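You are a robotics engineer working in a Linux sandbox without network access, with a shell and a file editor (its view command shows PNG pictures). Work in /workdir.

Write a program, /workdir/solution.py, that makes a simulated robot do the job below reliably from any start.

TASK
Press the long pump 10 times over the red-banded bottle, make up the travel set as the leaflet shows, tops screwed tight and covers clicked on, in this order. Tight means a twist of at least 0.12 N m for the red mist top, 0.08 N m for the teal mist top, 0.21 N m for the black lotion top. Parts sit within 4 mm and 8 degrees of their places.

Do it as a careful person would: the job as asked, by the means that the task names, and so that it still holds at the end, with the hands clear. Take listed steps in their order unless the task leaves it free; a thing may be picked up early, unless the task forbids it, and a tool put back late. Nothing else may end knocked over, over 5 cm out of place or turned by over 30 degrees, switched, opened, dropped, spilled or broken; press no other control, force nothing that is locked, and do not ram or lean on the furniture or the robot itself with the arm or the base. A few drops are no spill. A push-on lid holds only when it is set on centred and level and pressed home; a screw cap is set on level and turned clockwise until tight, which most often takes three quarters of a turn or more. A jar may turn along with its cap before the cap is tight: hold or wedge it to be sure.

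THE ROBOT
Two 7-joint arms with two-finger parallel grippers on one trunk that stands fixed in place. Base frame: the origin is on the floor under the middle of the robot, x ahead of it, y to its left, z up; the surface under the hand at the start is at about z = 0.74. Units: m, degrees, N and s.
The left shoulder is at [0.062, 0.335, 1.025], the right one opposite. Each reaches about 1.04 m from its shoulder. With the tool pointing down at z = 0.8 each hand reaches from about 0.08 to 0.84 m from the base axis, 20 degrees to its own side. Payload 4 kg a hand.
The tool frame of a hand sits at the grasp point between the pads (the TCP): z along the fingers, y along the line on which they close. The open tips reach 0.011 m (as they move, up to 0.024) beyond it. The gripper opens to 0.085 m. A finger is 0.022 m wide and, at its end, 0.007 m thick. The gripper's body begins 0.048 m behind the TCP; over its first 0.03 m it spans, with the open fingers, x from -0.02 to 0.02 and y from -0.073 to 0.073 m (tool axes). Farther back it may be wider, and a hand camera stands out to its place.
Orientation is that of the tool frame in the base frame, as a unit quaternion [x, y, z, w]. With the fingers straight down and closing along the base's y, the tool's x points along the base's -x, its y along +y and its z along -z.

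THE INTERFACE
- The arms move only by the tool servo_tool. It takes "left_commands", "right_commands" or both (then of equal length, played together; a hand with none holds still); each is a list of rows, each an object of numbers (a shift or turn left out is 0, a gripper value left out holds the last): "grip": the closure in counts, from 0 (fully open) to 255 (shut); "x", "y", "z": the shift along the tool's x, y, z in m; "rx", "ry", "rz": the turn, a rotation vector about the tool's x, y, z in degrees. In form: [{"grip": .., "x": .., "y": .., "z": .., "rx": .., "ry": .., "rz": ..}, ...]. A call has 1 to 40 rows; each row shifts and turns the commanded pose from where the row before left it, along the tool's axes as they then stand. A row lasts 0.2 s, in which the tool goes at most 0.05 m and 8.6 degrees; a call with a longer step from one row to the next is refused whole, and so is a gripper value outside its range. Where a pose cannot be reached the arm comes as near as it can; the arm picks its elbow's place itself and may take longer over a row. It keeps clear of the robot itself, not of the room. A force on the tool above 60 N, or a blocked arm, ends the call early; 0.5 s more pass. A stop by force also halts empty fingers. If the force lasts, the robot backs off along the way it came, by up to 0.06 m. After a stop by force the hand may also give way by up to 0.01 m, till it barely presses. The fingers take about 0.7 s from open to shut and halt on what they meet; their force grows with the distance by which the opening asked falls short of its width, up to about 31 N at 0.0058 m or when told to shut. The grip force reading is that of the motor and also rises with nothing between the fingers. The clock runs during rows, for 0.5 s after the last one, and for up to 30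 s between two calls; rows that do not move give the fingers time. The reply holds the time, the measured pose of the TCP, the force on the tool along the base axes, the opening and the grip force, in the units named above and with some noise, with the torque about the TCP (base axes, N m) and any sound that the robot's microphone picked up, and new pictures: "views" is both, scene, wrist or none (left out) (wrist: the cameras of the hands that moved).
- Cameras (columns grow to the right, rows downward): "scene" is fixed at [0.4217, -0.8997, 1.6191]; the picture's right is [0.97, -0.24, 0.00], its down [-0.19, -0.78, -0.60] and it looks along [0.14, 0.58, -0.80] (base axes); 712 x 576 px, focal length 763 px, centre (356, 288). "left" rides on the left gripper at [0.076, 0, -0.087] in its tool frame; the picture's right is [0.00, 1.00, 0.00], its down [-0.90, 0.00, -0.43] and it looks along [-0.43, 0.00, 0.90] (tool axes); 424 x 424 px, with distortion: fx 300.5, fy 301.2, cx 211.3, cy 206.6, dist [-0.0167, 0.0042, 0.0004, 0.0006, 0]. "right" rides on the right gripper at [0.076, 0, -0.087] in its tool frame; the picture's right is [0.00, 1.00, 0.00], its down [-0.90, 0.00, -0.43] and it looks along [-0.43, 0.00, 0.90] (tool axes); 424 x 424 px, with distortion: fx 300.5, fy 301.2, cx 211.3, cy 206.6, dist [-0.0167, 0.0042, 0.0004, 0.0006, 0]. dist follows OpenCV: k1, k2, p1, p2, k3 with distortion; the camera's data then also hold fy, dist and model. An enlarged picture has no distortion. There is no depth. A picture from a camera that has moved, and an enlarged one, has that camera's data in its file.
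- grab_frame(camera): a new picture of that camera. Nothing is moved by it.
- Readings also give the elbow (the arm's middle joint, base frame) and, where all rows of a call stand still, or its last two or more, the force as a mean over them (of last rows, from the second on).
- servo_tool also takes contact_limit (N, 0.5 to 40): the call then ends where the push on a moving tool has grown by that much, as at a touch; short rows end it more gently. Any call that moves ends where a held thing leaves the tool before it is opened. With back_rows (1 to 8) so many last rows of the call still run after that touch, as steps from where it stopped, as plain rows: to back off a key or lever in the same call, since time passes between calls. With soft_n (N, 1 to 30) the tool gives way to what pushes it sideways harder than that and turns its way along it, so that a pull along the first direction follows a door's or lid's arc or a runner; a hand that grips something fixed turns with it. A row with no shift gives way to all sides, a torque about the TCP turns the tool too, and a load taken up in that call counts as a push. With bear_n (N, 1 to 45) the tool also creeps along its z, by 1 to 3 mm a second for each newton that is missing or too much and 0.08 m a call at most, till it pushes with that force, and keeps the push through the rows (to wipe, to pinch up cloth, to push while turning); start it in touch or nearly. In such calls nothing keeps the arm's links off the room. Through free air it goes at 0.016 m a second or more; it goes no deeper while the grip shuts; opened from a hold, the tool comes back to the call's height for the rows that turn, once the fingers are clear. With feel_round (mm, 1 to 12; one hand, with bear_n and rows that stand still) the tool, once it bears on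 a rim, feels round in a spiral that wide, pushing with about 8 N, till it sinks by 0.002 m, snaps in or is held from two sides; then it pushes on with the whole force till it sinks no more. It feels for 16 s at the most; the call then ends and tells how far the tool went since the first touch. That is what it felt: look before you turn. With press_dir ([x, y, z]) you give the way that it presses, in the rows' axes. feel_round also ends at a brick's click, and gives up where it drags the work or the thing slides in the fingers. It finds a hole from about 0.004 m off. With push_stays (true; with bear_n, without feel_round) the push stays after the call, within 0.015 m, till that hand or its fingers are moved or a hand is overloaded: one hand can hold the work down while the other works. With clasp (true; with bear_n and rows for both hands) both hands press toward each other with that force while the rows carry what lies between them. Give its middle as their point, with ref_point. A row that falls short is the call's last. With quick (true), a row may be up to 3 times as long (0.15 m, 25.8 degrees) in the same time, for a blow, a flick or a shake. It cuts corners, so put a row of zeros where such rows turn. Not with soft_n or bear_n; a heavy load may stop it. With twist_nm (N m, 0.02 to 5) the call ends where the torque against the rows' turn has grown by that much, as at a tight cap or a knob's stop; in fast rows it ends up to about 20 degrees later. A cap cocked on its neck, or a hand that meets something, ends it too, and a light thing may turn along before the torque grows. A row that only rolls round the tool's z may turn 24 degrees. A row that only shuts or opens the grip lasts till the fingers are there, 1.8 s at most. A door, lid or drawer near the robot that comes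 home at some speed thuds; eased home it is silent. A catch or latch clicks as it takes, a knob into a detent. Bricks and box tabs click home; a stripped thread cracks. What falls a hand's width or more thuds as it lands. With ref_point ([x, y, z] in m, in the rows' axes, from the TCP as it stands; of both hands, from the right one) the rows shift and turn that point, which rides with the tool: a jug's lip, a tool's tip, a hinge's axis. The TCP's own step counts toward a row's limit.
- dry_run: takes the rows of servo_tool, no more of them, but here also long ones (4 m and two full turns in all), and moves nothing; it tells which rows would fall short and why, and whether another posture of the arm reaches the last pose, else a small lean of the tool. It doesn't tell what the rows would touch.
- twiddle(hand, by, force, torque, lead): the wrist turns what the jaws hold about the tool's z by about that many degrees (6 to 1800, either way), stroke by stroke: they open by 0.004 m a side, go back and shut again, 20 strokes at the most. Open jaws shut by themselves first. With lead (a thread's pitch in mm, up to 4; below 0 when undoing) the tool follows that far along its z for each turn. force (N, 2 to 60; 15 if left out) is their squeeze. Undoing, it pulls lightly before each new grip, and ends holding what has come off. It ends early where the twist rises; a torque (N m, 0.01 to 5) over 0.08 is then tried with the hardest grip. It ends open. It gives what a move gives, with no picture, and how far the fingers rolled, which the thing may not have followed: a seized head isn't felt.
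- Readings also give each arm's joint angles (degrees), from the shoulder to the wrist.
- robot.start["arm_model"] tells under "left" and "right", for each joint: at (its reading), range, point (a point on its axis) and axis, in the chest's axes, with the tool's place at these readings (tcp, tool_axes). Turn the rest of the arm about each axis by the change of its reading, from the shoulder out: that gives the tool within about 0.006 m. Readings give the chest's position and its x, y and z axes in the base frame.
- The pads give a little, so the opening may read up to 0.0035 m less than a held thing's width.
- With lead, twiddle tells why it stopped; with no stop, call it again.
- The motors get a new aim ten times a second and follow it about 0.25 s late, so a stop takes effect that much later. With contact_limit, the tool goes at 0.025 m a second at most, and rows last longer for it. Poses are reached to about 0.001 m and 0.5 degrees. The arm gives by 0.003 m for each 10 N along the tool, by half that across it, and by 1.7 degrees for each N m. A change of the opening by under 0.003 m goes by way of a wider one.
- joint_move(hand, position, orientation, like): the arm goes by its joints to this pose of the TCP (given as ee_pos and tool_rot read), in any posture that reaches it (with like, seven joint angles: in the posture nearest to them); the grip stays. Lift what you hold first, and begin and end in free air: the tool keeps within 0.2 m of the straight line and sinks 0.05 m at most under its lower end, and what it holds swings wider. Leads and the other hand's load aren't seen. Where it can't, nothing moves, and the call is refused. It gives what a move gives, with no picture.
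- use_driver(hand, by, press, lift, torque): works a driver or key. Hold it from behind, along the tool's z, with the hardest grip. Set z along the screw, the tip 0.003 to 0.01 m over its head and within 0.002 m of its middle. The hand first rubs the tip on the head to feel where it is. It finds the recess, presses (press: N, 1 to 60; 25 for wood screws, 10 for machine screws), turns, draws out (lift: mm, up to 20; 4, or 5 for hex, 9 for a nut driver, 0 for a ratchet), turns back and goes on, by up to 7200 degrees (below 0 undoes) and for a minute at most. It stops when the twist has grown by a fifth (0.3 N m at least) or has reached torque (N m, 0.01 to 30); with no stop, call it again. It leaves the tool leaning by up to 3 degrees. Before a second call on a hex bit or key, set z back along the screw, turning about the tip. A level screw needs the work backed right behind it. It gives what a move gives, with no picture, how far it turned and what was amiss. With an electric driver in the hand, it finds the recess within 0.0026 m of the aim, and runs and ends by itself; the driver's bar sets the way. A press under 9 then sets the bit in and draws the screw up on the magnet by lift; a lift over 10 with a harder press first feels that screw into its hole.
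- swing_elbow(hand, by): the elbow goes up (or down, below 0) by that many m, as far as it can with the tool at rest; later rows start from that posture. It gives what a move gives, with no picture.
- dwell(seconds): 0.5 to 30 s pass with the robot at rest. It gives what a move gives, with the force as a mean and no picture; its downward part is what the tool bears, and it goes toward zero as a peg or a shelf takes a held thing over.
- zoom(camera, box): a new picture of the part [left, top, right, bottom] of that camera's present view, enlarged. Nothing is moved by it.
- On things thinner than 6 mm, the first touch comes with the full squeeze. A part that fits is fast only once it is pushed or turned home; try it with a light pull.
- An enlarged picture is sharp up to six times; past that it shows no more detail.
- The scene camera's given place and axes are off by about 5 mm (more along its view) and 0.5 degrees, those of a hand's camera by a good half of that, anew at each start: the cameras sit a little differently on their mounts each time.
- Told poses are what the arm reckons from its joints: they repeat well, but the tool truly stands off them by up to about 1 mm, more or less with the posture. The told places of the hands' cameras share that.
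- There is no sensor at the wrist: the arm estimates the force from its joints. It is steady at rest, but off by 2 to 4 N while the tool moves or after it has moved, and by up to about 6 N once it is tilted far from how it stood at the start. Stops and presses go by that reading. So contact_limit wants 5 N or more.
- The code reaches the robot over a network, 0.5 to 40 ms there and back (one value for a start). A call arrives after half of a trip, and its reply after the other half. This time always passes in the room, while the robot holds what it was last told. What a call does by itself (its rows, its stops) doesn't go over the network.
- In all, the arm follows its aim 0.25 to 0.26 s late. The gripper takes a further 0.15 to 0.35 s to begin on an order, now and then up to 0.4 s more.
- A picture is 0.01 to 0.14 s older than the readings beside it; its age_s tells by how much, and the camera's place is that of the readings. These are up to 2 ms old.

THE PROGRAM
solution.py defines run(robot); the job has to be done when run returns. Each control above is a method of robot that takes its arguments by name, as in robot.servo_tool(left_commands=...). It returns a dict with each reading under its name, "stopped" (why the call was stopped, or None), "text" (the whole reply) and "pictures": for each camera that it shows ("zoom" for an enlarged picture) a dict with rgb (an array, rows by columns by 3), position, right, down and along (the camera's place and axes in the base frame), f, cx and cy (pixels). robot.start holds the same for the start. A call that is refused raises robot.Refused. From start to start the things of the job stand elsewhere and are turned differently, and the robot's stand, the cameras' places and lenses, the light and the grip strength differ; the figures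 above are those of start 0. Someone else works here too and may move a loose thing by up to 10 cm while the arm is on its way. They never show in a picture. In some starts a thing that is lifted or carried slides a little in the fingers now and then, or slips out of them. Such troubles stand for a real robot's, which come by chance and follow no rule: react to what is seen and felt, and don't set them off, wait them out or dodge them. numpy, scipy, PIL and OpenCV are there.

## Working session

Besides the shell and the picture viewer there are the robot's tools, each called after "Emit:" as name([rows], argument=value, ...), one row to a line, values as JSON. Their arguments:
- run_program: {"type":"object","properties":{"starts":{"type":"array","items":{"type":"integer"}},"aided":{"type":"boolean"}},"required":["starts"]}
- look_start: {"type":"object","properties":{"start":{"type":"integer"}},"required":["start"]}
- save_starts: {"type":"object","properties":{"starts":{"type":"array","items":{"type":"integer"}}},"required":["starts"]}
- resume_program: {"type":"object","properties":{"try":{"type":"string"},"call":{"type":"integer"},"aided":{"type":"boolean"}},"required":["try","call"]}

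Start 0 reads:
clock: 0.0
left_ee_pos: [0.3963, 0.4264, 1.1386]
left_tool_rot: [0.0, 1.0, -0.001, 0.0]
left_contact_force: [0.0, 0.0, 0.0]
left_ft_torque: [0.0, 0.0, 0.0]
left_finger_gap: 0.0852
left_gripper_force: 0.1
left_joint angles: [21.8, 4.9, 42.7, 85.5, -3.4, 90.9, -159.2]
left_elbow: [0.0998, 0.3219, 1.4441]
right_ee_pos: [0.4394, -0.4377, 1.1347]
right_tool_rot: [0.0, 1.0, 0.0, 0.0]
right_contact_force: [0.0, 0.0, 0.0]
right_ft_torque: [0.0, 0.0, 0.0]
right_finger_gap: 0.0852
right_gripper_force: 0.0
right_joint angles: [32.0, 17.0, 67.5, 79.5, -15.7, 93.7, -146.5]
right_elbow: [0.1739, -0.27, 1.4261]
chest position: [0.0002, 0.0001, 1.0247]
chest axes: [[1.0, 0.0, 0.0], [0.0, 1.0, 0.0], [0.0, 0.0, 1.0]]
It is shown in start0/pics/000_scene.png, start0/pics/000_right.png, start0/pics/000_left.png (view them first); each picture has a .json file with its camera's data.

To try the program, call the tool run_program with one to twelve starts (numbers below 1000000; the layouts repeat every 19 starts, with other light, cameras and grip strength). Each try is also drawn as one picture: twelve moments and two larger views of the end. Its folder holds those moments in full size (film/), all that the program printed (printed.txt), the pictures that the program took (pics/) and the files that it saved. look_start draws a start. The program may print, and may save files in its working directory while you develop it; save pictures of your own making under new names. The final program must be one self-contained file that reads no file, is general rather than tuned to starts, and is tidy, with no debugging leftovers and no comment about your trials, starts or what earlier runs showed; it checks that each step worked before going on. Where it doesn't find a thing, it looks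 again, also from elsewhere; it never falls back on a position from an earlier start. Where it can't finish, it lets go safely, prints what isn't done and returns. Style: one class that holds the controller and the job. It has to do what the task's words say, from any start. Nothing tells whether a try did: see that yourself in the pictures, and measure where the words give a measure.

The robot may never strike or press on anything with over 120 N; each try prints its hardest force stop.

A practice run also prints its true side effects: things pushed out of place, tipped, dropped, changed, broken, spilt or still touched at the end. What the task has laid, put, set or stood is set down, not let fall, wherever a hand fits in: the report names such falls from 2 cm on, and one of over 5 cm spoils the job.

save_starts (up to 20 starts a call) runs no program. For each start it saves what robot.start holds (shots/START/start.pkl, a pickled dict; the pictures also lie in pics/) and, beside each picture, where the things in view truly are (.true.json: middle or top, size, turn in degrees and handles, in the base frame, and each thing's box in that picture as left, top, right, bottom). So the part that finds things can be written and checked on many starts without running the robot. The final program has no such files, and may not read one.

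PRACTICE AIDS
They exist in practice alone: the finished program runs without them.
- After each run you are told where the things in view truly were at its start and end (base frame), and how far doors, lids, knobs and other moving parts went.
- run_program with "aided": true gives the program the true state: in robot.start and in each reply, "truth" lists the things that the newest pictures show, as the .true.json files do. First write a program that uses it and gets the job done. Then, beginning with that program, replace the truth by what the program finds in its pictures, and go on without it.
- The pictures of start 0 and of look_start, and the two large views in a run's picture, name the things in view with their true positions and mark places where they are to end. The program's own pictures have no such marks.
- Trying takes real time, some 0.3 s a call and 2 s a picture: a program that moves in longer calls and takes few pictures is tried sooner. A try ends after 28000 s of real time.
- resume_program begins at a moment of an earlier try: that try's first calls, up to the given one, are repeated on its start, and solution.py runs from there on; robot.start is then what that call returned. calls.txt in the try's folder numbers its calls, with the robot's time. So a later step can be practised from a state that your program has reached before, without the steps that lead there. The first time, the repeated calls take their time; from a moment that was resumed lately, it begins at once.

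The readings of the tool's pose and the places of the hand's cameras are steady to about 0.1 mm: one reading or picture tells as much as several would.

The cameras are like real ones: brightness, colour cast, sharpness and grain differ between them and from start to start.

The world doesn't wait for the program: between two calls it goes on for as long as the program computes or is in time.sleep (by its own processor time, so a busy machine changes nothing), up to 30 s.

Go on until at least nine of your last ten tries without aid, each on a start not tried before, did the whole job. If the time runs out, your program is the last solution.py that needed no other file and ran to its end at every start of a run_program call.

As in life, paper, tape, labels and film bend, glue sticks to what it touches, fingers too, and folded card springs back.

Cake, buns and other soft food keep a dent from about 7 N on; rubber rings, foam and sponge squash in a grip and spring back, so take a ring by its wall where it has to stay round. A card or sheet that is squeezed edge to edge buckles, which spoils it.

```bash
cd /workdir; ls -laR . | head -50; cat start0/pics/*.json; nproc; free -g; python3 -V
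```

```text
.:
total 16
drwxr-xr-x  4 agent agent 4096 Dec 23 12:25 .
drwxr-xr-x 22 root  root  4096 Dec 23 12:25 ..
drwxr-xr-x  2 agent agent 4096 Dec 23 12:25 pics
drwxr-xr-x  3 agent agent 4096 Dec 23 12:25 start0

./pics:
total 8
drwxr-xr-x 2 agent agent 4096 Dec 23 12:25 .
drwxr-xr-x 4 agent agent 4096 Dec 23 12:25 ..

./start0:
total 12
drwxr-xr-x 3 agent agent 4096 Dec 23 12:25 .
drwxr-xr-x 4 agent agent 4096 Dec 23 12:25 ..
drwxr-xr-x 2 agent agent 4096 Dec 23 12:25 pics

./start0/pics:
total 1132
drwxr-xr-x 2 agent agent   4096 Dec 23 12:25 .
drwxr-xr-x 3 agent agent   4096 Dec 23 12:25 ..
-rw-r--r-- 1 agent agent    273 Jan  1  1970 000_left.json
-rw-r--r-- 1 agent agent 280043 Jan  1  1970 000_left.png
-rw-r--r-- 1 agent agent    273 Jan  1  1970 000_right.json
-rw-r--r-- 1 agent agent 249106 Jan  1  1970 000_right.png
-rw-r--r-- 1 agent agent    198 Jan  1  1970 000_scene.json
-rw-r--r-- 1 agent agent 605326 Jan  1  1970 000_scene.png
{"position": [0.3199, 0.4262, 1.2253], "right": [0.0012, 1.0, -0.003], "down": [0.9032, 0.0002, 0.4293], "along": [0.4293, -0.0032, -0.9032], "f": 300.5, "cx": 211.3, "cy": 206.6, "fy": 301.2, "dist": [-0.0167, 0.0042, 0.0004, 0.0006, 0], "model": "radial", "age_s": 0.105}{"position": [0.3623, -0.4383, 1.2217], "right": [0.0009, 1.0, -0.0019], "down": [0.9028, -0.0, 0.4299], "along": [0.4299, -0.0022, -0.9028], "f": 300.5, "cx": 211.3, "cy": 206.6, "fy": 301.2, "dist": [-0.0167, 0.0042, 0.0004, 0.0006, 0], "model": "radial", "age_s": 0.107}{"position": [0.4217, -0.8997, 1.6191], "right": [0.971, -0.2391, 0.0], "down": [-0.1914, -0.7774, -0.5991], "along": [0.1432, 0.5818, -0.8007], "f": 763.3, "cx": 356.0, "cy": 288.0, "age_s": 0.095}2
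               total        used        free      shared  buff/cache   available
Mem:               3           0           3           0           0           3
Swap:              0           0           0
Python 3.13.15
```

View /workdir/start0/pics/000_scene.png

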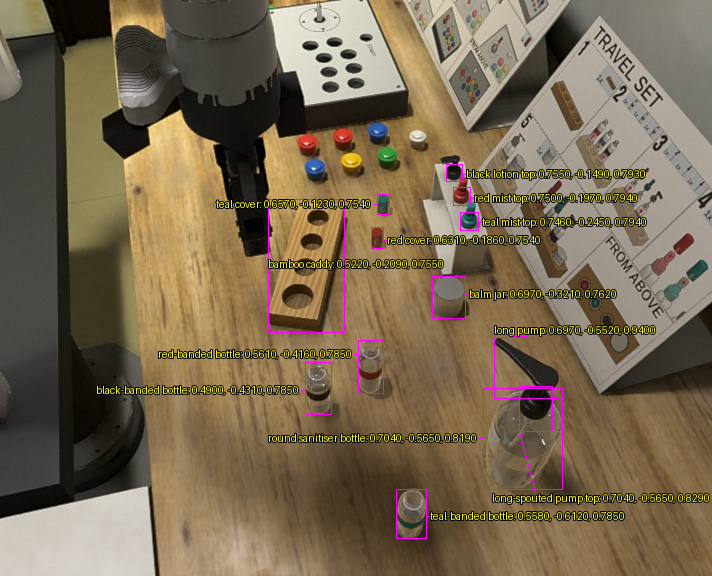

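View /workdir/start0/pics/000_right.png

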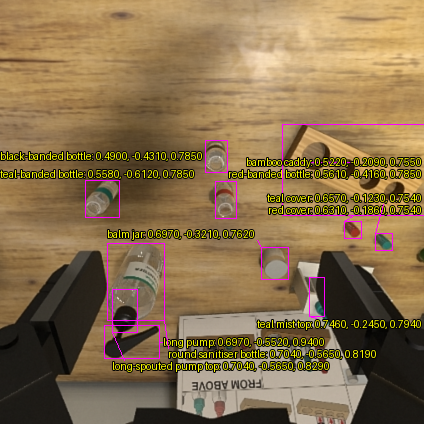

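View /workdir/start0/pics/000_left.png

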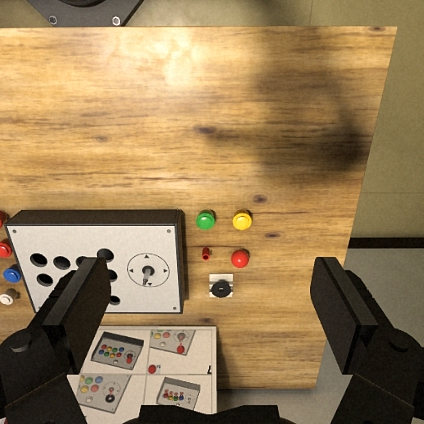

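Emit:
save_starts(starts=[0,1,2,3,4,5,6,7,8,9,10,11,12,13,14,15,16,17,18])

```text
shots/0: start.pkl, pics/000_scene.true.json, pics/000_right.true.json, pics/000_left.true.json
shots/1: start.pkl, pics/000_scene.true.json, pics/000_right.true.json, pics/000_left.true.json
shots/2: start.pkl, pics/000_scene.true.json, pics/000_right.true.json, pics/000_left.true.json
shots/3: start.pkl, pics/000_scene.true.json, pics/000_right.true.json, pics/000_left.true.json
shots/4: start.pkl, pics/000_scene.true.json, pics/000_right.true.json, pics/000_left.true.json
shots/5: start.pkl, pics/000_scene.true.json, pics/000_right.true.json, pics/000_left.true.json
shots/6: start.pkl, pics/000_scene.true.json, pics/000_right.true.json, pics/000_left.true.json
shots/7: start.pkl, pics/000_scene.true.json, pics/000_right.true.json, pics/000_left.true.json
shots/8: start.pkl, pics/000_scene.true.json, pics/000_right.true.json, pics/000_left.true.json
shots/9: start.pkl, pics/000_scene.true.json, pics/000_right.true.json, pics/000_left.true.json
shots/10: start.pkl, pics/000_scene.true.json, pics/000_right.true.json, pics/000_left.true.json
shots/11: start.pkl, pics/000_scene.true.json, pics/000_right.true.json, pics/000_left.true.json
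shots/12: start.pkl, pics/000_scene.true.json, pics/000_right.true.json, pics/000_left.true.json
shots/13: start.pkl, pics/000_scene.true.json, pics/000_right.true.json, pics/000_left.true.json
shots/14: start.pkl, pics/000_scene.true.json, pics/000_right.true.json, pics/000_left.true.json
shots/15: start.pkl, pics/000_scene.true.json, pics/000_right.true.json, pics/000_left.true.json
shots/16: start.pkl, pics/000_scene.true.json, pics/000_right.true.json, pics/000_left.true.json
shots/17: start.pkl, pics/000_scene.true.json, pics/000_right.true.json, pics/000_left.true.json
shots/18: start.pkl, pics/000_scene.true.json, pics/000_right.true.json, pics/000_left.true.json
```

Emit:
look_start(start=1)

```text
clock: 0.0
left_ee_pos: [0.373, -0.0452, 1.1079]
left_tool_rot: [0.0, 1.0, 0.0, 0.0]
left_contact_force: [0.0, 0.0, 0.0]
left_ft_torque: [0.0, 0.0, 0.0]
left_finger_gap: 0.0851
left_gripper_force: 0.1
left_joint angles: [58.3, 24.6, 14.5, 64.1, -6.0, 92.1, 134.7]
left_elbow: [0.1568, 0.1829, 1.4071]
right_ee_pos: [0.4258, -0.4405, 1.1086]
right_tool_rot: [0.0, 1.0, 0.0, 0.001]
right_contact_force: [0.0, 0.0, 0.0]
right_ft_torque: [0.0, 0.0, 0.0]
right_finger_gap: 0.0851
right_gripper_force: 0.0
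right_joint angles: [36.9, 16.6, 73.1, 86.3, -16.0, 88.7, -144.2]
right_elbow: [0.1669, -0.2622, 1.4261]
chest position: [-0.0001, 0.0001, 1.0248]
chest axes: [[1.0, 0.0, 0.0], [0.0, 1.0, 0.0], [0.0, 0.0, 1.0]]
pictures: runs/002_start1/pics/000_scene.png, runs/002_start1/pics/000_right.png, runs/002_start1/pics/000_left.png
```

```bash
cd /workdir; ls shots/0 shots/0/pics; python3 -c "
import json
d=json.load(open('shots/0/pics/000_scene.true.json'))
for t in (d if isinstance(d,list) else d.items()): print(t)
import pickle
s=pickle.load(open('shots/0/start.pkl','rb'))
for k,v in s.items():
    if k!='pictures': print(k, ':', v)
print({k:{a:(b if a!='rgb' else b.shape) for a,b in v.items()} for k,v in s['pictures'].items()})
"; pip list 2>/dev/null
```

```text
shots/0:
pics
start.pkl

shots/0/pics:
000_left.json
000_left.png
000_left.true.json
000_right.json
000_right.png
000_right.true.json
000_scene.json
000_scene.png
000_scene.true.json
('time_s', 0.0)
('things', [{'name': 'long pump', 'centre': [0.697, -0.552, 0.94], 'handles': [[0.704, -0.565, 0.948]], 'moves': 'slides', 'axis': [0.0, 0.0, -1.0], 'now': -0.0, 'shut_open': [0.0, 0.02], 'box': [494, 337, 559, 398]}, {'name': 'red-banded bottle', 'centre': [0.561, -0.416, 0.785], 'size': [0.031, 0.031, 0.091], 'yaw': 106.0, 'tilt': 0, 'foot_top_z': [0.74, 0.831], 'box': [358, 340, 383, 393]}, {'name': 'bamboo caddy', 'centre': [0.522, -0.209, 0.755], 'size': [0.215, 0.068, 0.03], 'yaw': -113.0, 'tilt': 0, 'foot_top_z': [0.74, 0.77], 'box': [268, 199, 344, 332]}, {'name': 'teal-banded bottle', 'centre': [0.558, -0.612, 0.785], 'size': [0.031, 0.031, 0.091], 'yaw': -61.0, 'tilt': 0, 'foot_top_z': [0.74, 0.831], 'box': [396, 489, 426, 538]}, {'name': 'black-banded bottle', 'centre': [0.49, -0.431, 0.785], 'size': [0.031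, 0.031, 0.091], 'yaw': 143.0, 'tilt': 0, 'foot_top_z': [0.74, 0.831], 'box': [305, 362, 331, 414]}, {'name': 'balm jar', 'centre': [0.697, -0.321, 0.762], 'size': [0.042, 0.042, 0.043], 'yaw': -174.0, 'tilt': 0, 'foot_top_z': [0.74, 0.783], 'box': [432, 276, 465, 318]}, {'name': 'red mist top', 'centre': [0.75, -0.197, 0.794], 'size': [0.023, 0.023, 0.094], 'yaw': 175.0, 'tilt': 0, 'foot_top_z': [0.747, 0.84], 'box': [453, 187, 470, 205]}, {'name': 'red cover', 'centre': [0.631, -0.186, 0.754], 'size': [0.019, 0.018, 0.028], 'yaw': -5.0, 'tilt': 0, 'foot_top_z': [0.74, 0.768], 'box': [371, 227, 383, 248]}, {'name': 'teal mist top', 'centre': [0.746, -0.245, 0.794], 'size': [0.023, 0.023, 0.094], 'yaw': 175.0, 'tilt': 0, 'foot_top_z': [0.747, 0.84], 'box': [460, 212, 478, 230]}, {'name': 'teal cover', 'centre': [0.657, -0.123, 0.754], 'size': [0.019, 0.018, 0.028], 'yaw': -5.0, 'tilt': 0, 'foot_top_z': [0.74, 0.768], 'box': [377, 194, 389, 214]}, {'name': 'black lotion top', 'centre': [0.755, -0.149, 0.793], 'size': [0.023, 0.023, 0.092], 'yaw': 175.0, 'tilt': 0, 'foot_top_z': [0.747, 0.838], 'box': [446, 164, 462, 181]}, {'name': 'long-spouted pump top', 'centre': [0.704, -0.565, 0.829], 'size': [0.033, 0.033, 0.16], 'yaw': -152.0, 'tilt': 0, 'foot_top_z': [0.749, 0.909], 'box': [519, 386, 552, 431]}, {'name': 'round sanitiser bottle', 'centre': [0.704, -0.565, 0.819], 'size': [0.074, 0.072, 0.158], 'yaw': -152.0, 'tilt': 0, 'foot_top_z': [0.74, 0.898], 'box': [483, 388, 562, 489]}])
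stopped : None
text : clock: 0.0
left_ee_pos: [0.3963, 0.4264, 1.1386]
left_tool_rot: [0.0, 1.0, -0.001, 0.0]
left_contact_force: [0.0, 0.0, 0.0]
left_ft_torque: [0.0, 0.0, 0.0]
left_finger_gap: 0.0852
left_gripper_force: 0.1
left_joint angles: [21.8, 4.9, 42.7, 85.5, -3.4, 90.9, -159.2]
left_elbow: [0.0998, 0.3219, 1.4441]
right_ee_pos: [0.4394, -0.4377, 1.1347]
right_tool_rot: [0.0, 1.0, 0.0, 0.0]
right_contact_force: [0.0, 0.0, 0.0]
right_ft_torque: [0.0, 0.0, 0.0]
right_finger_gap: 0.0852
right_gripper_force: 0.0
right_joint angles: [32.0, 17.0, 67.5, 79.5, -15.7, 93.7, -146.5]
right_elbow: [0.1739, -0.27, 1.4261]
chest position: [0.0002, 0.0001, 1.0247]
chest axes: [[1.0, 0.0, 0.0], [0.0, 1.0, 0.0], [0.0, 0.0, 1.0]]
clock : 0.0
left_ee_pos : [0.3963, 0.4264, 1.1386]
left_tool_rot : [0.0, 1.0, -0.001, 0.0]
left_contact_force : [0.0, 0.0, 0.0]
left_ft_torque : [0.0, 0.0, 0.0]
left_finger_gap : 0.0852
left_gripper_force : 0.1
left_joint angles : [21.8, 4.9, 42.7, 85.5, -3.4, 90.9, -159.2]
left_elbow : [0.0998, 0.3219, 1.4441]
right_ee_pos : [0.4394, -0.4377, 1.1347]
right_tool_rot : [0.0, 1.0, 0.0, 0.0]
right_contact_force : [0.0, 0.0, 0.0]
right_ft_torque : [0.0, 0.0, 0.0]
right_finger_gap : 0.0852
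right_gripper_force : 0.0
right_joint angles : [32.0, 17.0, 67.5, 79.5, -15.7, 93.7, -146.5]
right_elbow : [0.1739, -0.27, 1.4261]
chest position : [0.0002, 0.0001, 1.0247]
chest axes : [[1.0, 0.0, 0.0], [0.0, 1.0, 0.0], [0.0, 0.0, 1.0]]
arm_model : {'left': {'at': [21.75, 4.89, 42.65, 85.52, -3.37, 90.91, -159.24], 'range': [[-175.0, 175.0], [-126.0, 126.0], [-175.0, 175.0], [2.0, 145.0], [-175.0, 175.0], [-117.0, 117.0], [-175.0, 175.0]], 'point': [[0.06, 0.33, -0.1284], [0.062, 0.335, 0.0], [0.081, 0.3343, 0.2096], [0.0999, 0.3217, 0.4189], [0.2971, 0.3895, 0.4217], [0.3962, 0.4269, 0.4233], [0.3962, 0.4265, 0.2559]], 'axis': [[0.0, 0.0, -1.0], [0.3706, 0.9288, 0.0], [0.0792, -0.0316, 0.9964], [-0.3544, 0.9333, 0.0578], [0.9351, 0.3542, 0.0154], [-0.3542, 0.9352, -0.0011], [-0.0002, -0.0012, -1.0]], 'slides': [False, False, False, False, False, False, False], 'tcp': [0.3962, 0.4264, 0.1138], 'tool_axes': [[-1.0, 0.0004, 0.0002], [0.0004, 1.0, -0.0012], [-0.0002, -0.0012, -1.0]]}, 'right': {'at': [32.02, 16.97, 67.47, 79.47, -15.69, 93.67, -146.52], 'range': [[-175.0, 175.0], [-126.0, 126.0], [-175.0, 175.0], [2.0, 145.0], [-175.0, 175.0], [-117.0, 117.0], [-175.0, 175.0]], 'point': [[0.06, -0.33, -0.1284], [0.0629, -0.3346, 0.0], [0.1183, -0.3074, 0.2012], [0.1738, -0.2698, 0.4007], [0.3508, -0.3795, 0.4125], [0.439, -0.4377, 0.4194], [0.4393, -0.4376, 0.2519]], 'axis': [[0.0, 0.0, 1.0], [-0.5303, 0.8478, 0.0], [-0.2474, -0.1547, -0.9565], [0.5459, 0.7933, -0.2696], [-0.8322, 0.5506, -0.0648], [0.5517, 0.834, 0.0003], [-0.0008, 0.0002, 1.0]], 'slides': [False, False, False, False, False, False, False], 'tcp': [0.4394, -0.4376, 0.1099], 'tool_axes': [[-1.0, 0.0002, -0.0008], [0.0002, 1.0, -0.0002], [0.0008, -0.0002, -1.0]]}}
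{'scene': {'position': array([ 0.4217, -0.8997,  1.6191]), 'right': array([ 0.971 , -0.2391,  0.    ]), 'down': array([-0.1914, -0.7774, -0.5991]), 'along': array([ 0.1432,  0.5818, -0.8007]), 'f': 763.3, 'cx': 356.0, 'cy': 288.0, 'age_s': 0.095, 'rgb': (576, 712, 3)}, 'right': {'position': array([ 0.3623, -0.4383,  1.2217]), 'right': array([ 9.0e-04,  1.0e+00, -1.9e-03]), 'down': array([ 0.9028, -0.    ,  0.4299]), 'along': array([ 0.4299, -0.0022, -0.9028]), 'f': 300.5, 'cx': 211.3, 'cy': 206.6, 'fy': 301.2, 'dist': array([-0.0167,  0.0042,  0.0004,  0.0006,  0.    ]), 'model': 'radial', 'age_s': 0.107, 'rgb': (424, 424, 3)}, 'left': {'position': array([0.3199, 0.4262, 1.2253]), 'right': array([ 0.0012,  1.    , -0.003 ]), 'down': array([9.032e-01, 2.000e-04, 4.293e-01]), 'along': array([ 0.4293, -0.0032, -0.9032]), 'f': 300.5, 'cx': 211.3, 'cy': 206.6, 'fy': 301.2, 'dist': array([-0.0167,  0.0042,  0.0004,  0.0006,  0.    ]), 'model': 'radial', 'age_s': 0.105, 'rgb': (424, 424, 3)}}
```

```bash
cd /workdir; mkdir -p v; python3 -c "
from PIL import Image
for k,rg in enumerate([range(0,6),range(6,12),range(12,19)]):
    rg=list(rg)
    W=Image.new('RGB',(712*3,576*((len(rg)+2)//3)))
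    for i,s in enumerate(rg):
        W.paste(Image.open(f'shots/{s}/pics/000_scene.png'),(712*(i%3),576*(i//3)))
    W.save(f'v/all{k}.png')
"
```

```text
(no output)
```

View /workdir/v/all0.png

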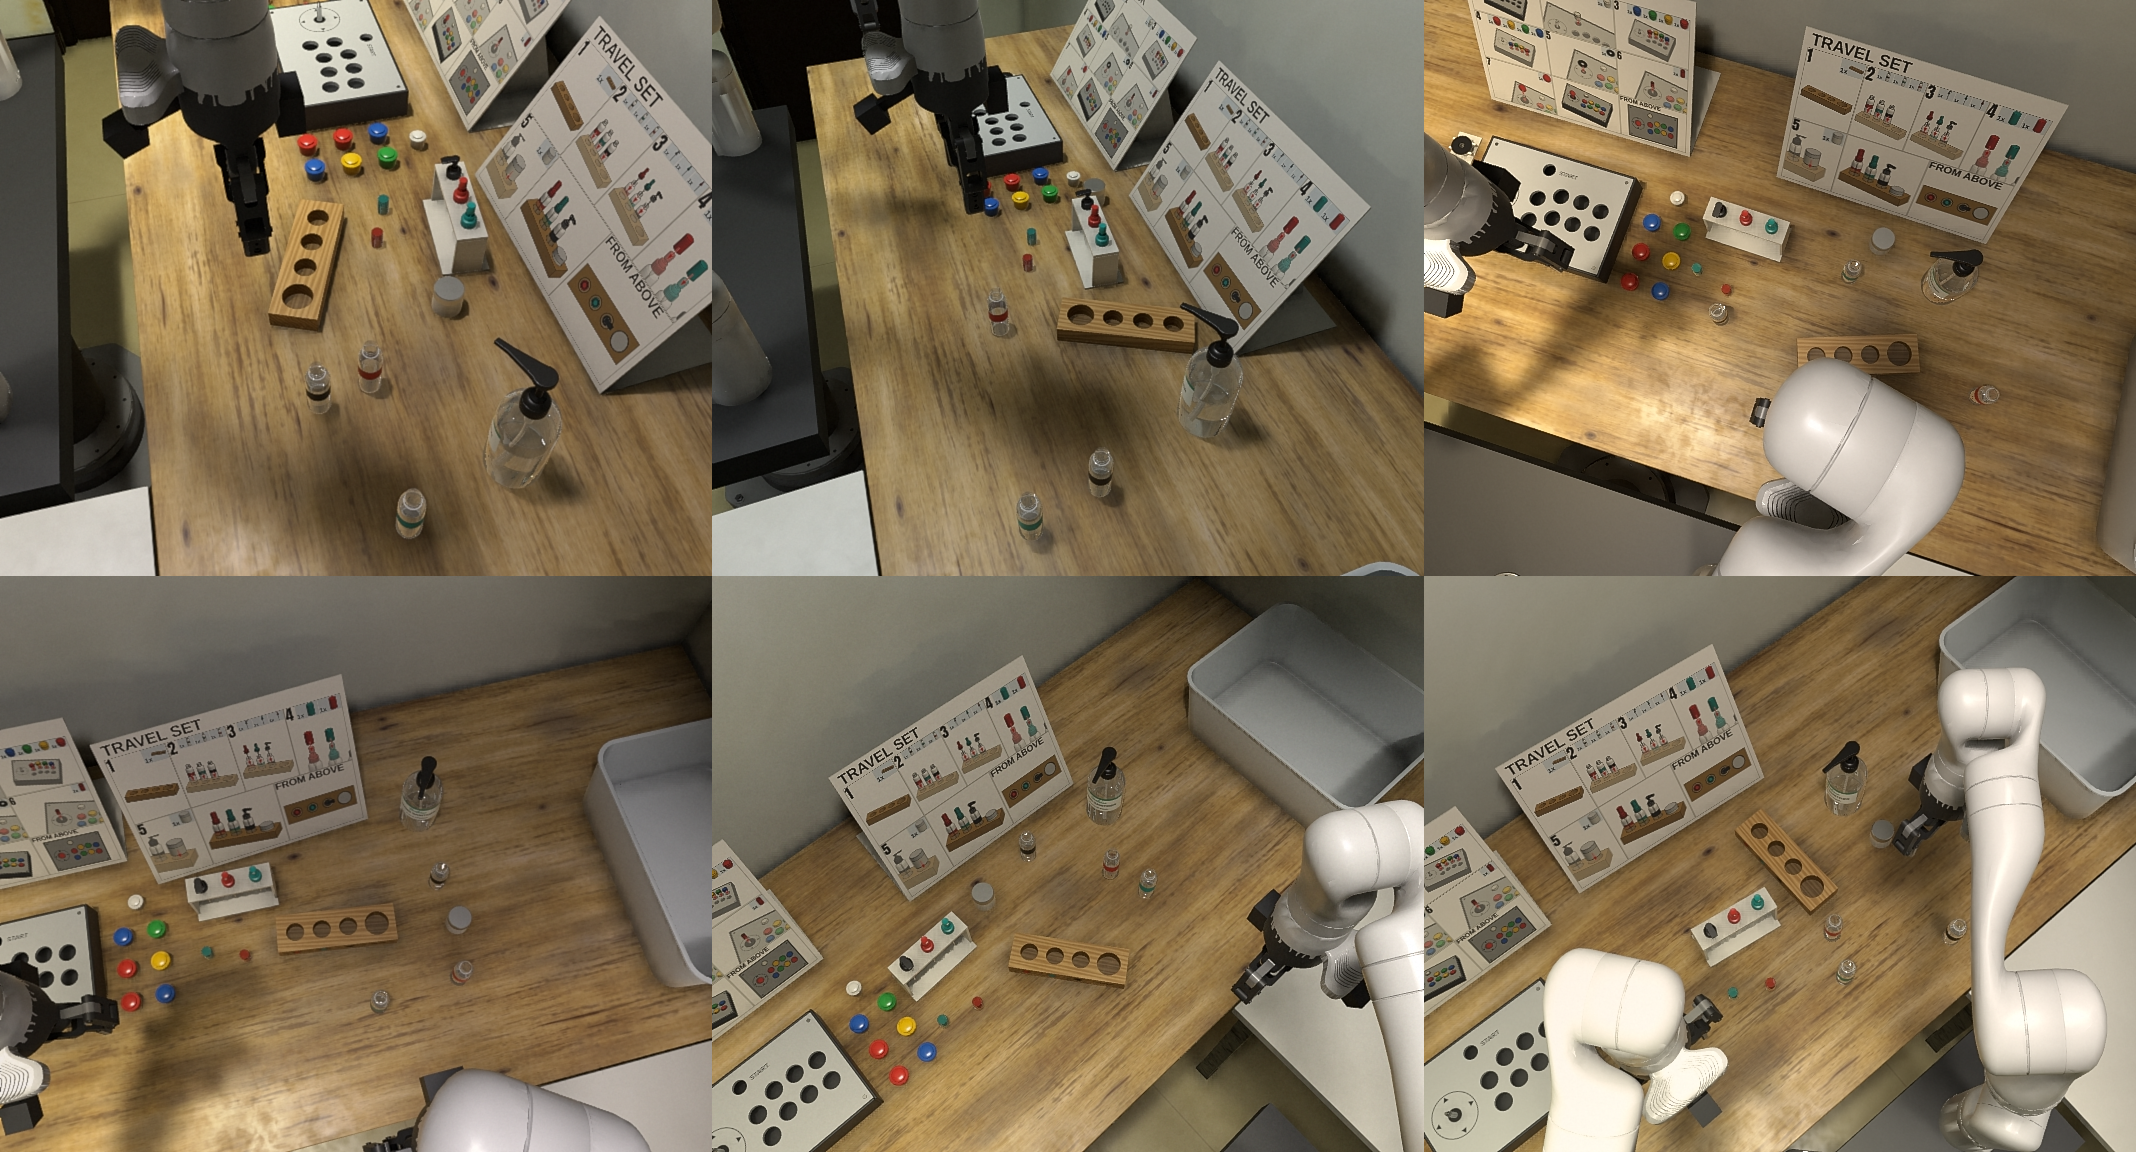

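View /workdir/v/all1.png

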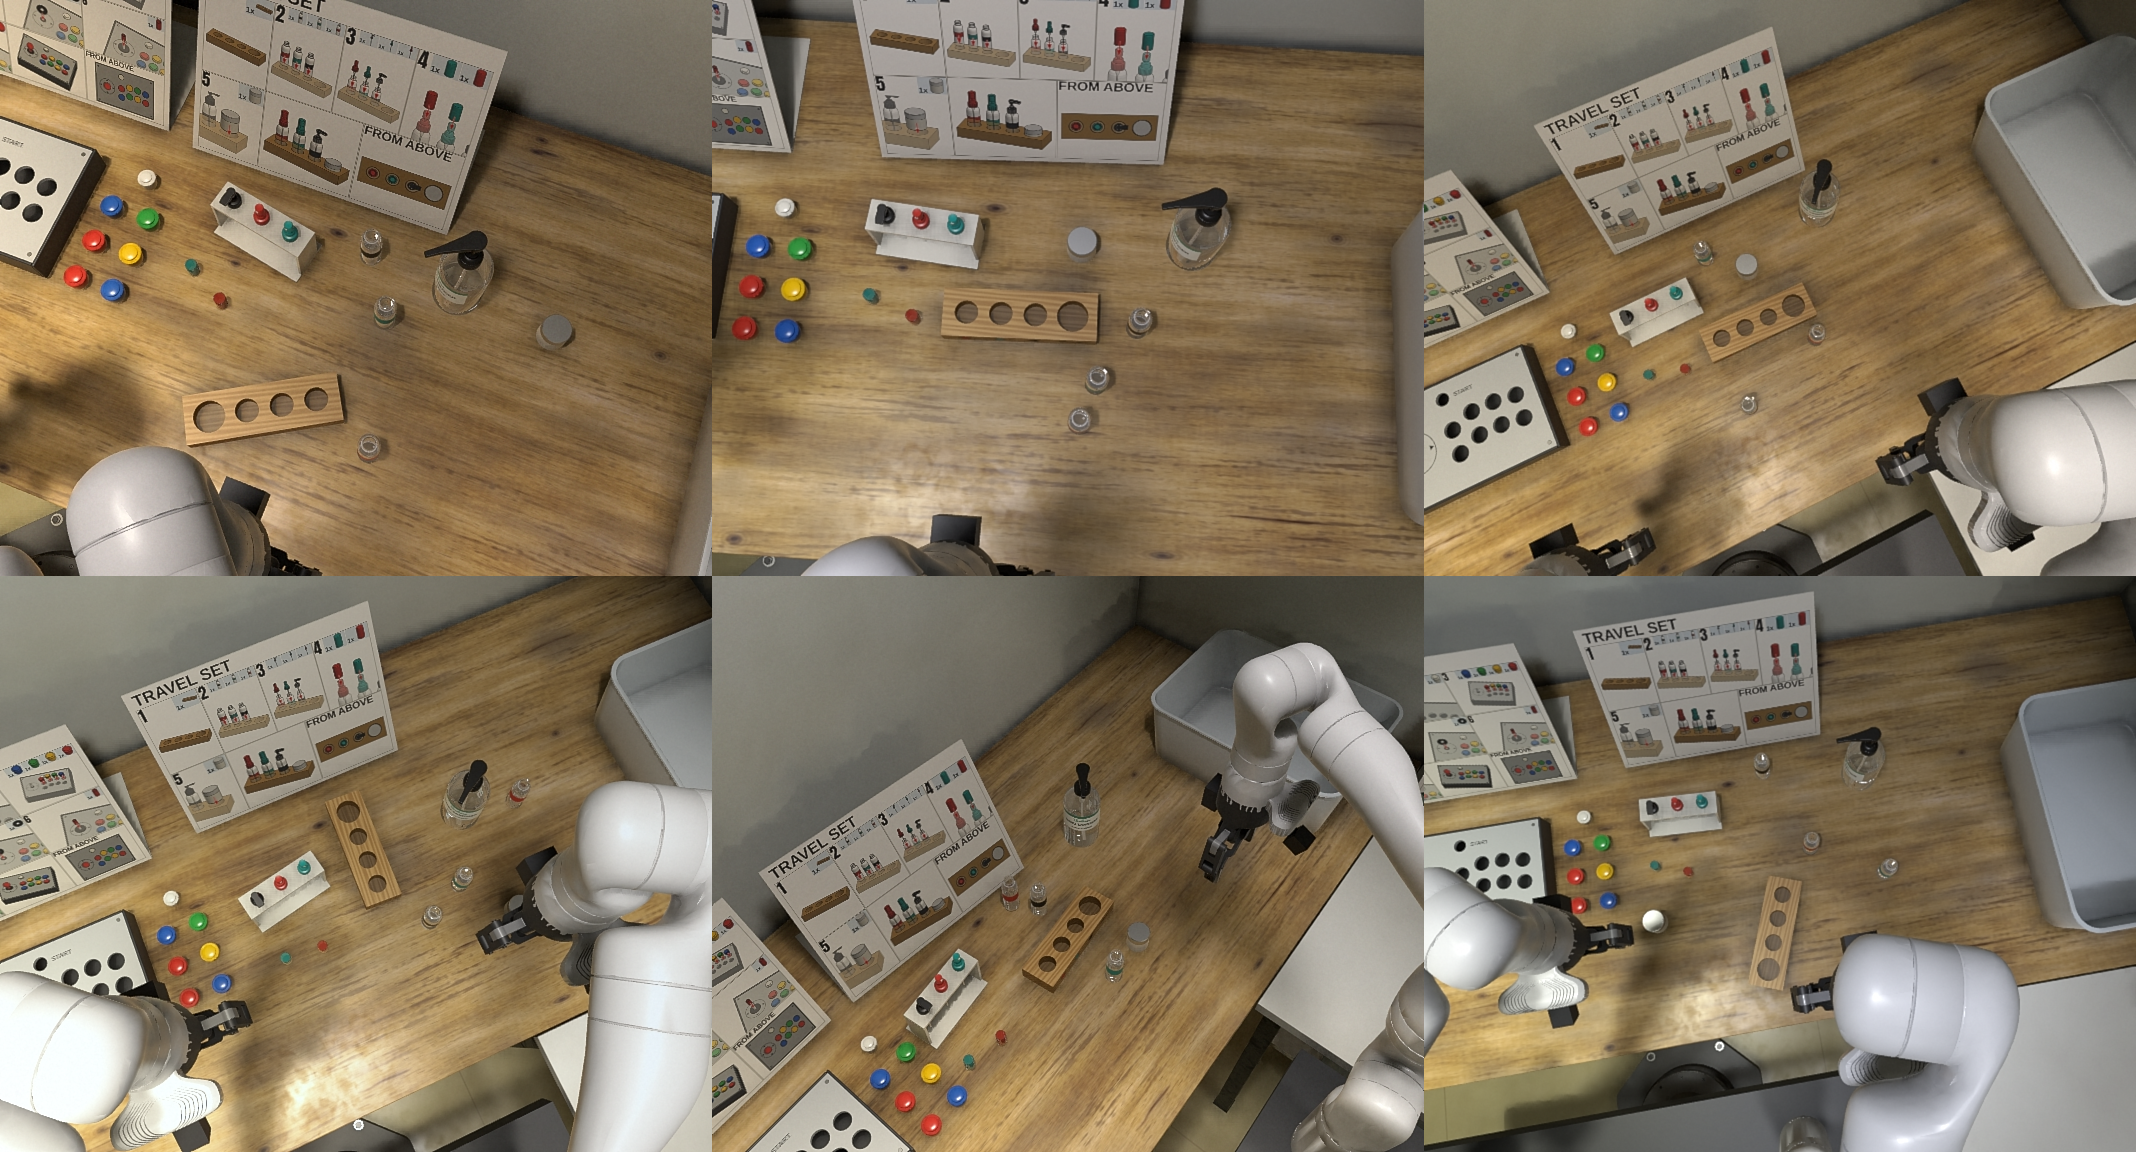

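View /workdir/v/all2.png

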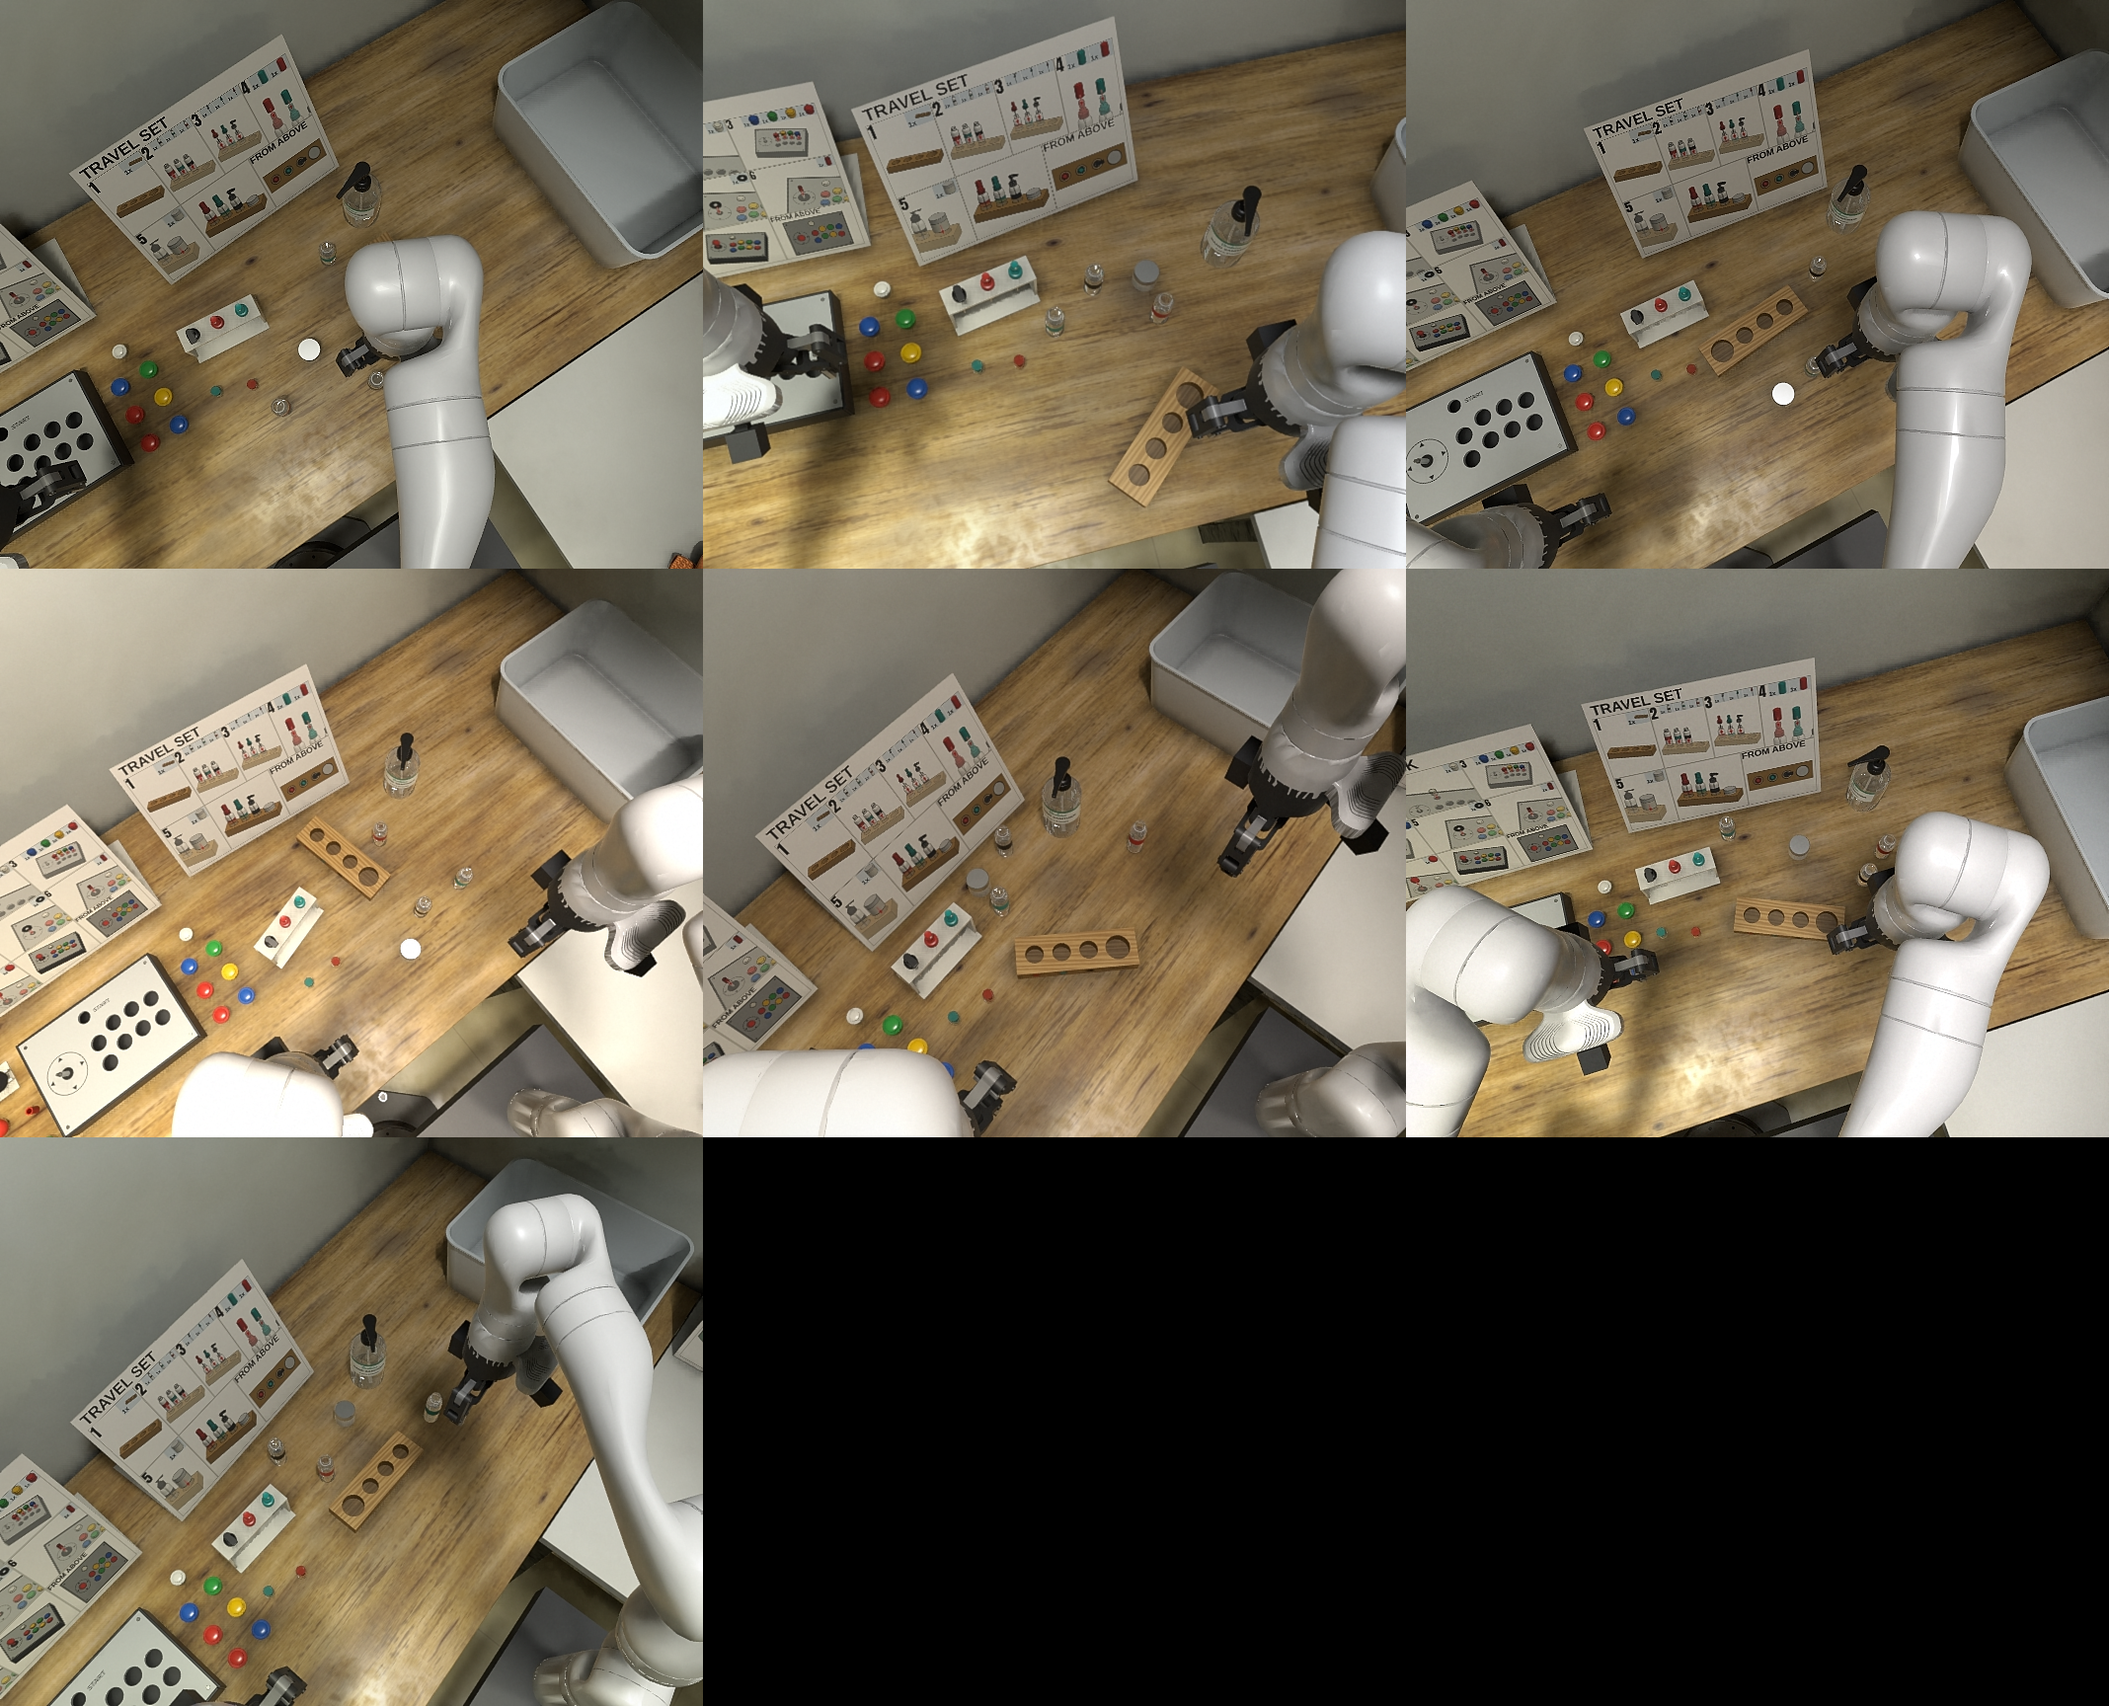

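```bash
cd /workdir; cat > tt.py <<'E'
import json,pickle,numpy as np
def truth(s):
    T={}
    for c in ['scene','left','right']:
        for t in json.load(open(f'shots/{s}/pics/000_{c}.true.json'))['things']: T[t['name']]=t
    return T
if __name__=='__main__':
  for s in range(19):
    T=truth(s); S=pickle.load(open(f'shots/{s}/start.pkl','rb'))
    def f(n,y=False):
        if n not in T: return '   --   '
        t=T[n]; return '(%.3f,%.3f'%tuple(t['centre'][:2])+(',%d'%t['yaw'] if y else '')+')'
    p=T['long pump']; d=np.array(p['centre'])-p['handles'][0]
    print(s,'z',T['round sanitiser bottle']['foot_top_z'][0],'san',f('round sanitiser bottle',1),'spout %.0f'%np.degrees(np.arctan2(d[1],d[0])),'cad',f('bamboo caddy',1),'R',f('red-banded bottle'),'T',f('teal-banded bottle'),'K',f('black-banded bottle'),'jar',f('balm jar'),'rtop',f('red mist top',1),'rc',f('red cover'),'tc',f('teal cover'), 'cam',S['pictures']['scene']['position'].round(2),round(S['pictures']['scene']['f']))
E
python3 tt.py
cat > solution.py <<'E'
import numpy as np
from scipy.spatial.transform import Rotation as Rot
def run(robot):
    print(robot.start.get('truth'))
    for name,box in [('a',[200,0,360,130]),('b',[330,0,490,130]),('c',[160,70,300,170]),('d',[280,60,470,170]),('e',[140,180,290,290]),('f',[430,170,560,290]),('g',[330,290,460,440]),('h',[130,260,230,340]),('i',[220,260,400,360])]:
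        r=robot.zoom(camera='scene',box=box)
        z=r['pictures']['zoom']
        print(r['text'],{k:(v if k!='rgb' else v.shape) for k,v in z.items()})
    r=robot.zoom(camera='right',box=[100,100,300,300])
    z=r['pictures']['zoom']
    print(r['text'],{k:(v if k!='rgb' else v.shape) for k,v in z.items()}, r.get('truth'))
E
```

```text
0 z 0.74 san (0.704,-0.565,-152) spout 118 cad (0.522,-0.209,-113) R (0.561,-0.416) T (0.558,-0.612) K (0.490,-0.431) jar (0.697,-0.321) rtop (0.750,-0.197,175) rc (0.631,-0.186) tc (0.657,-0.123) cam [ 0.42 -0.9   1.62] 763Traceback (most recent call last):
  File "/workdir/tt.py", line 14, in <module>
    print(s,'z',T['round sanitiser bottle']['foot_top_z'][0],'san',f('round sanitiser bottle',1),'spout %.0f'%np.degrees(np.arctan2(d[1],d[0])),'cad',f('bamboo caddy',1),'R',f('red-banded bottle'),'T',f('teal-banded bottle'),'K',f('black-banded bottle'),'jar',f('balm jar'),'rtop',f('red mist top',1),'rc',f('red cover'),'tc',f('teal cover'), 'cam',S['pictures']['scene']['position'].round(2),round(S['pictures']['scene']['f']))
                ~^^^^^^^^^^^^^^^^^^^^^^^^^^
KeyError: 'round sanitiser bottle'
```

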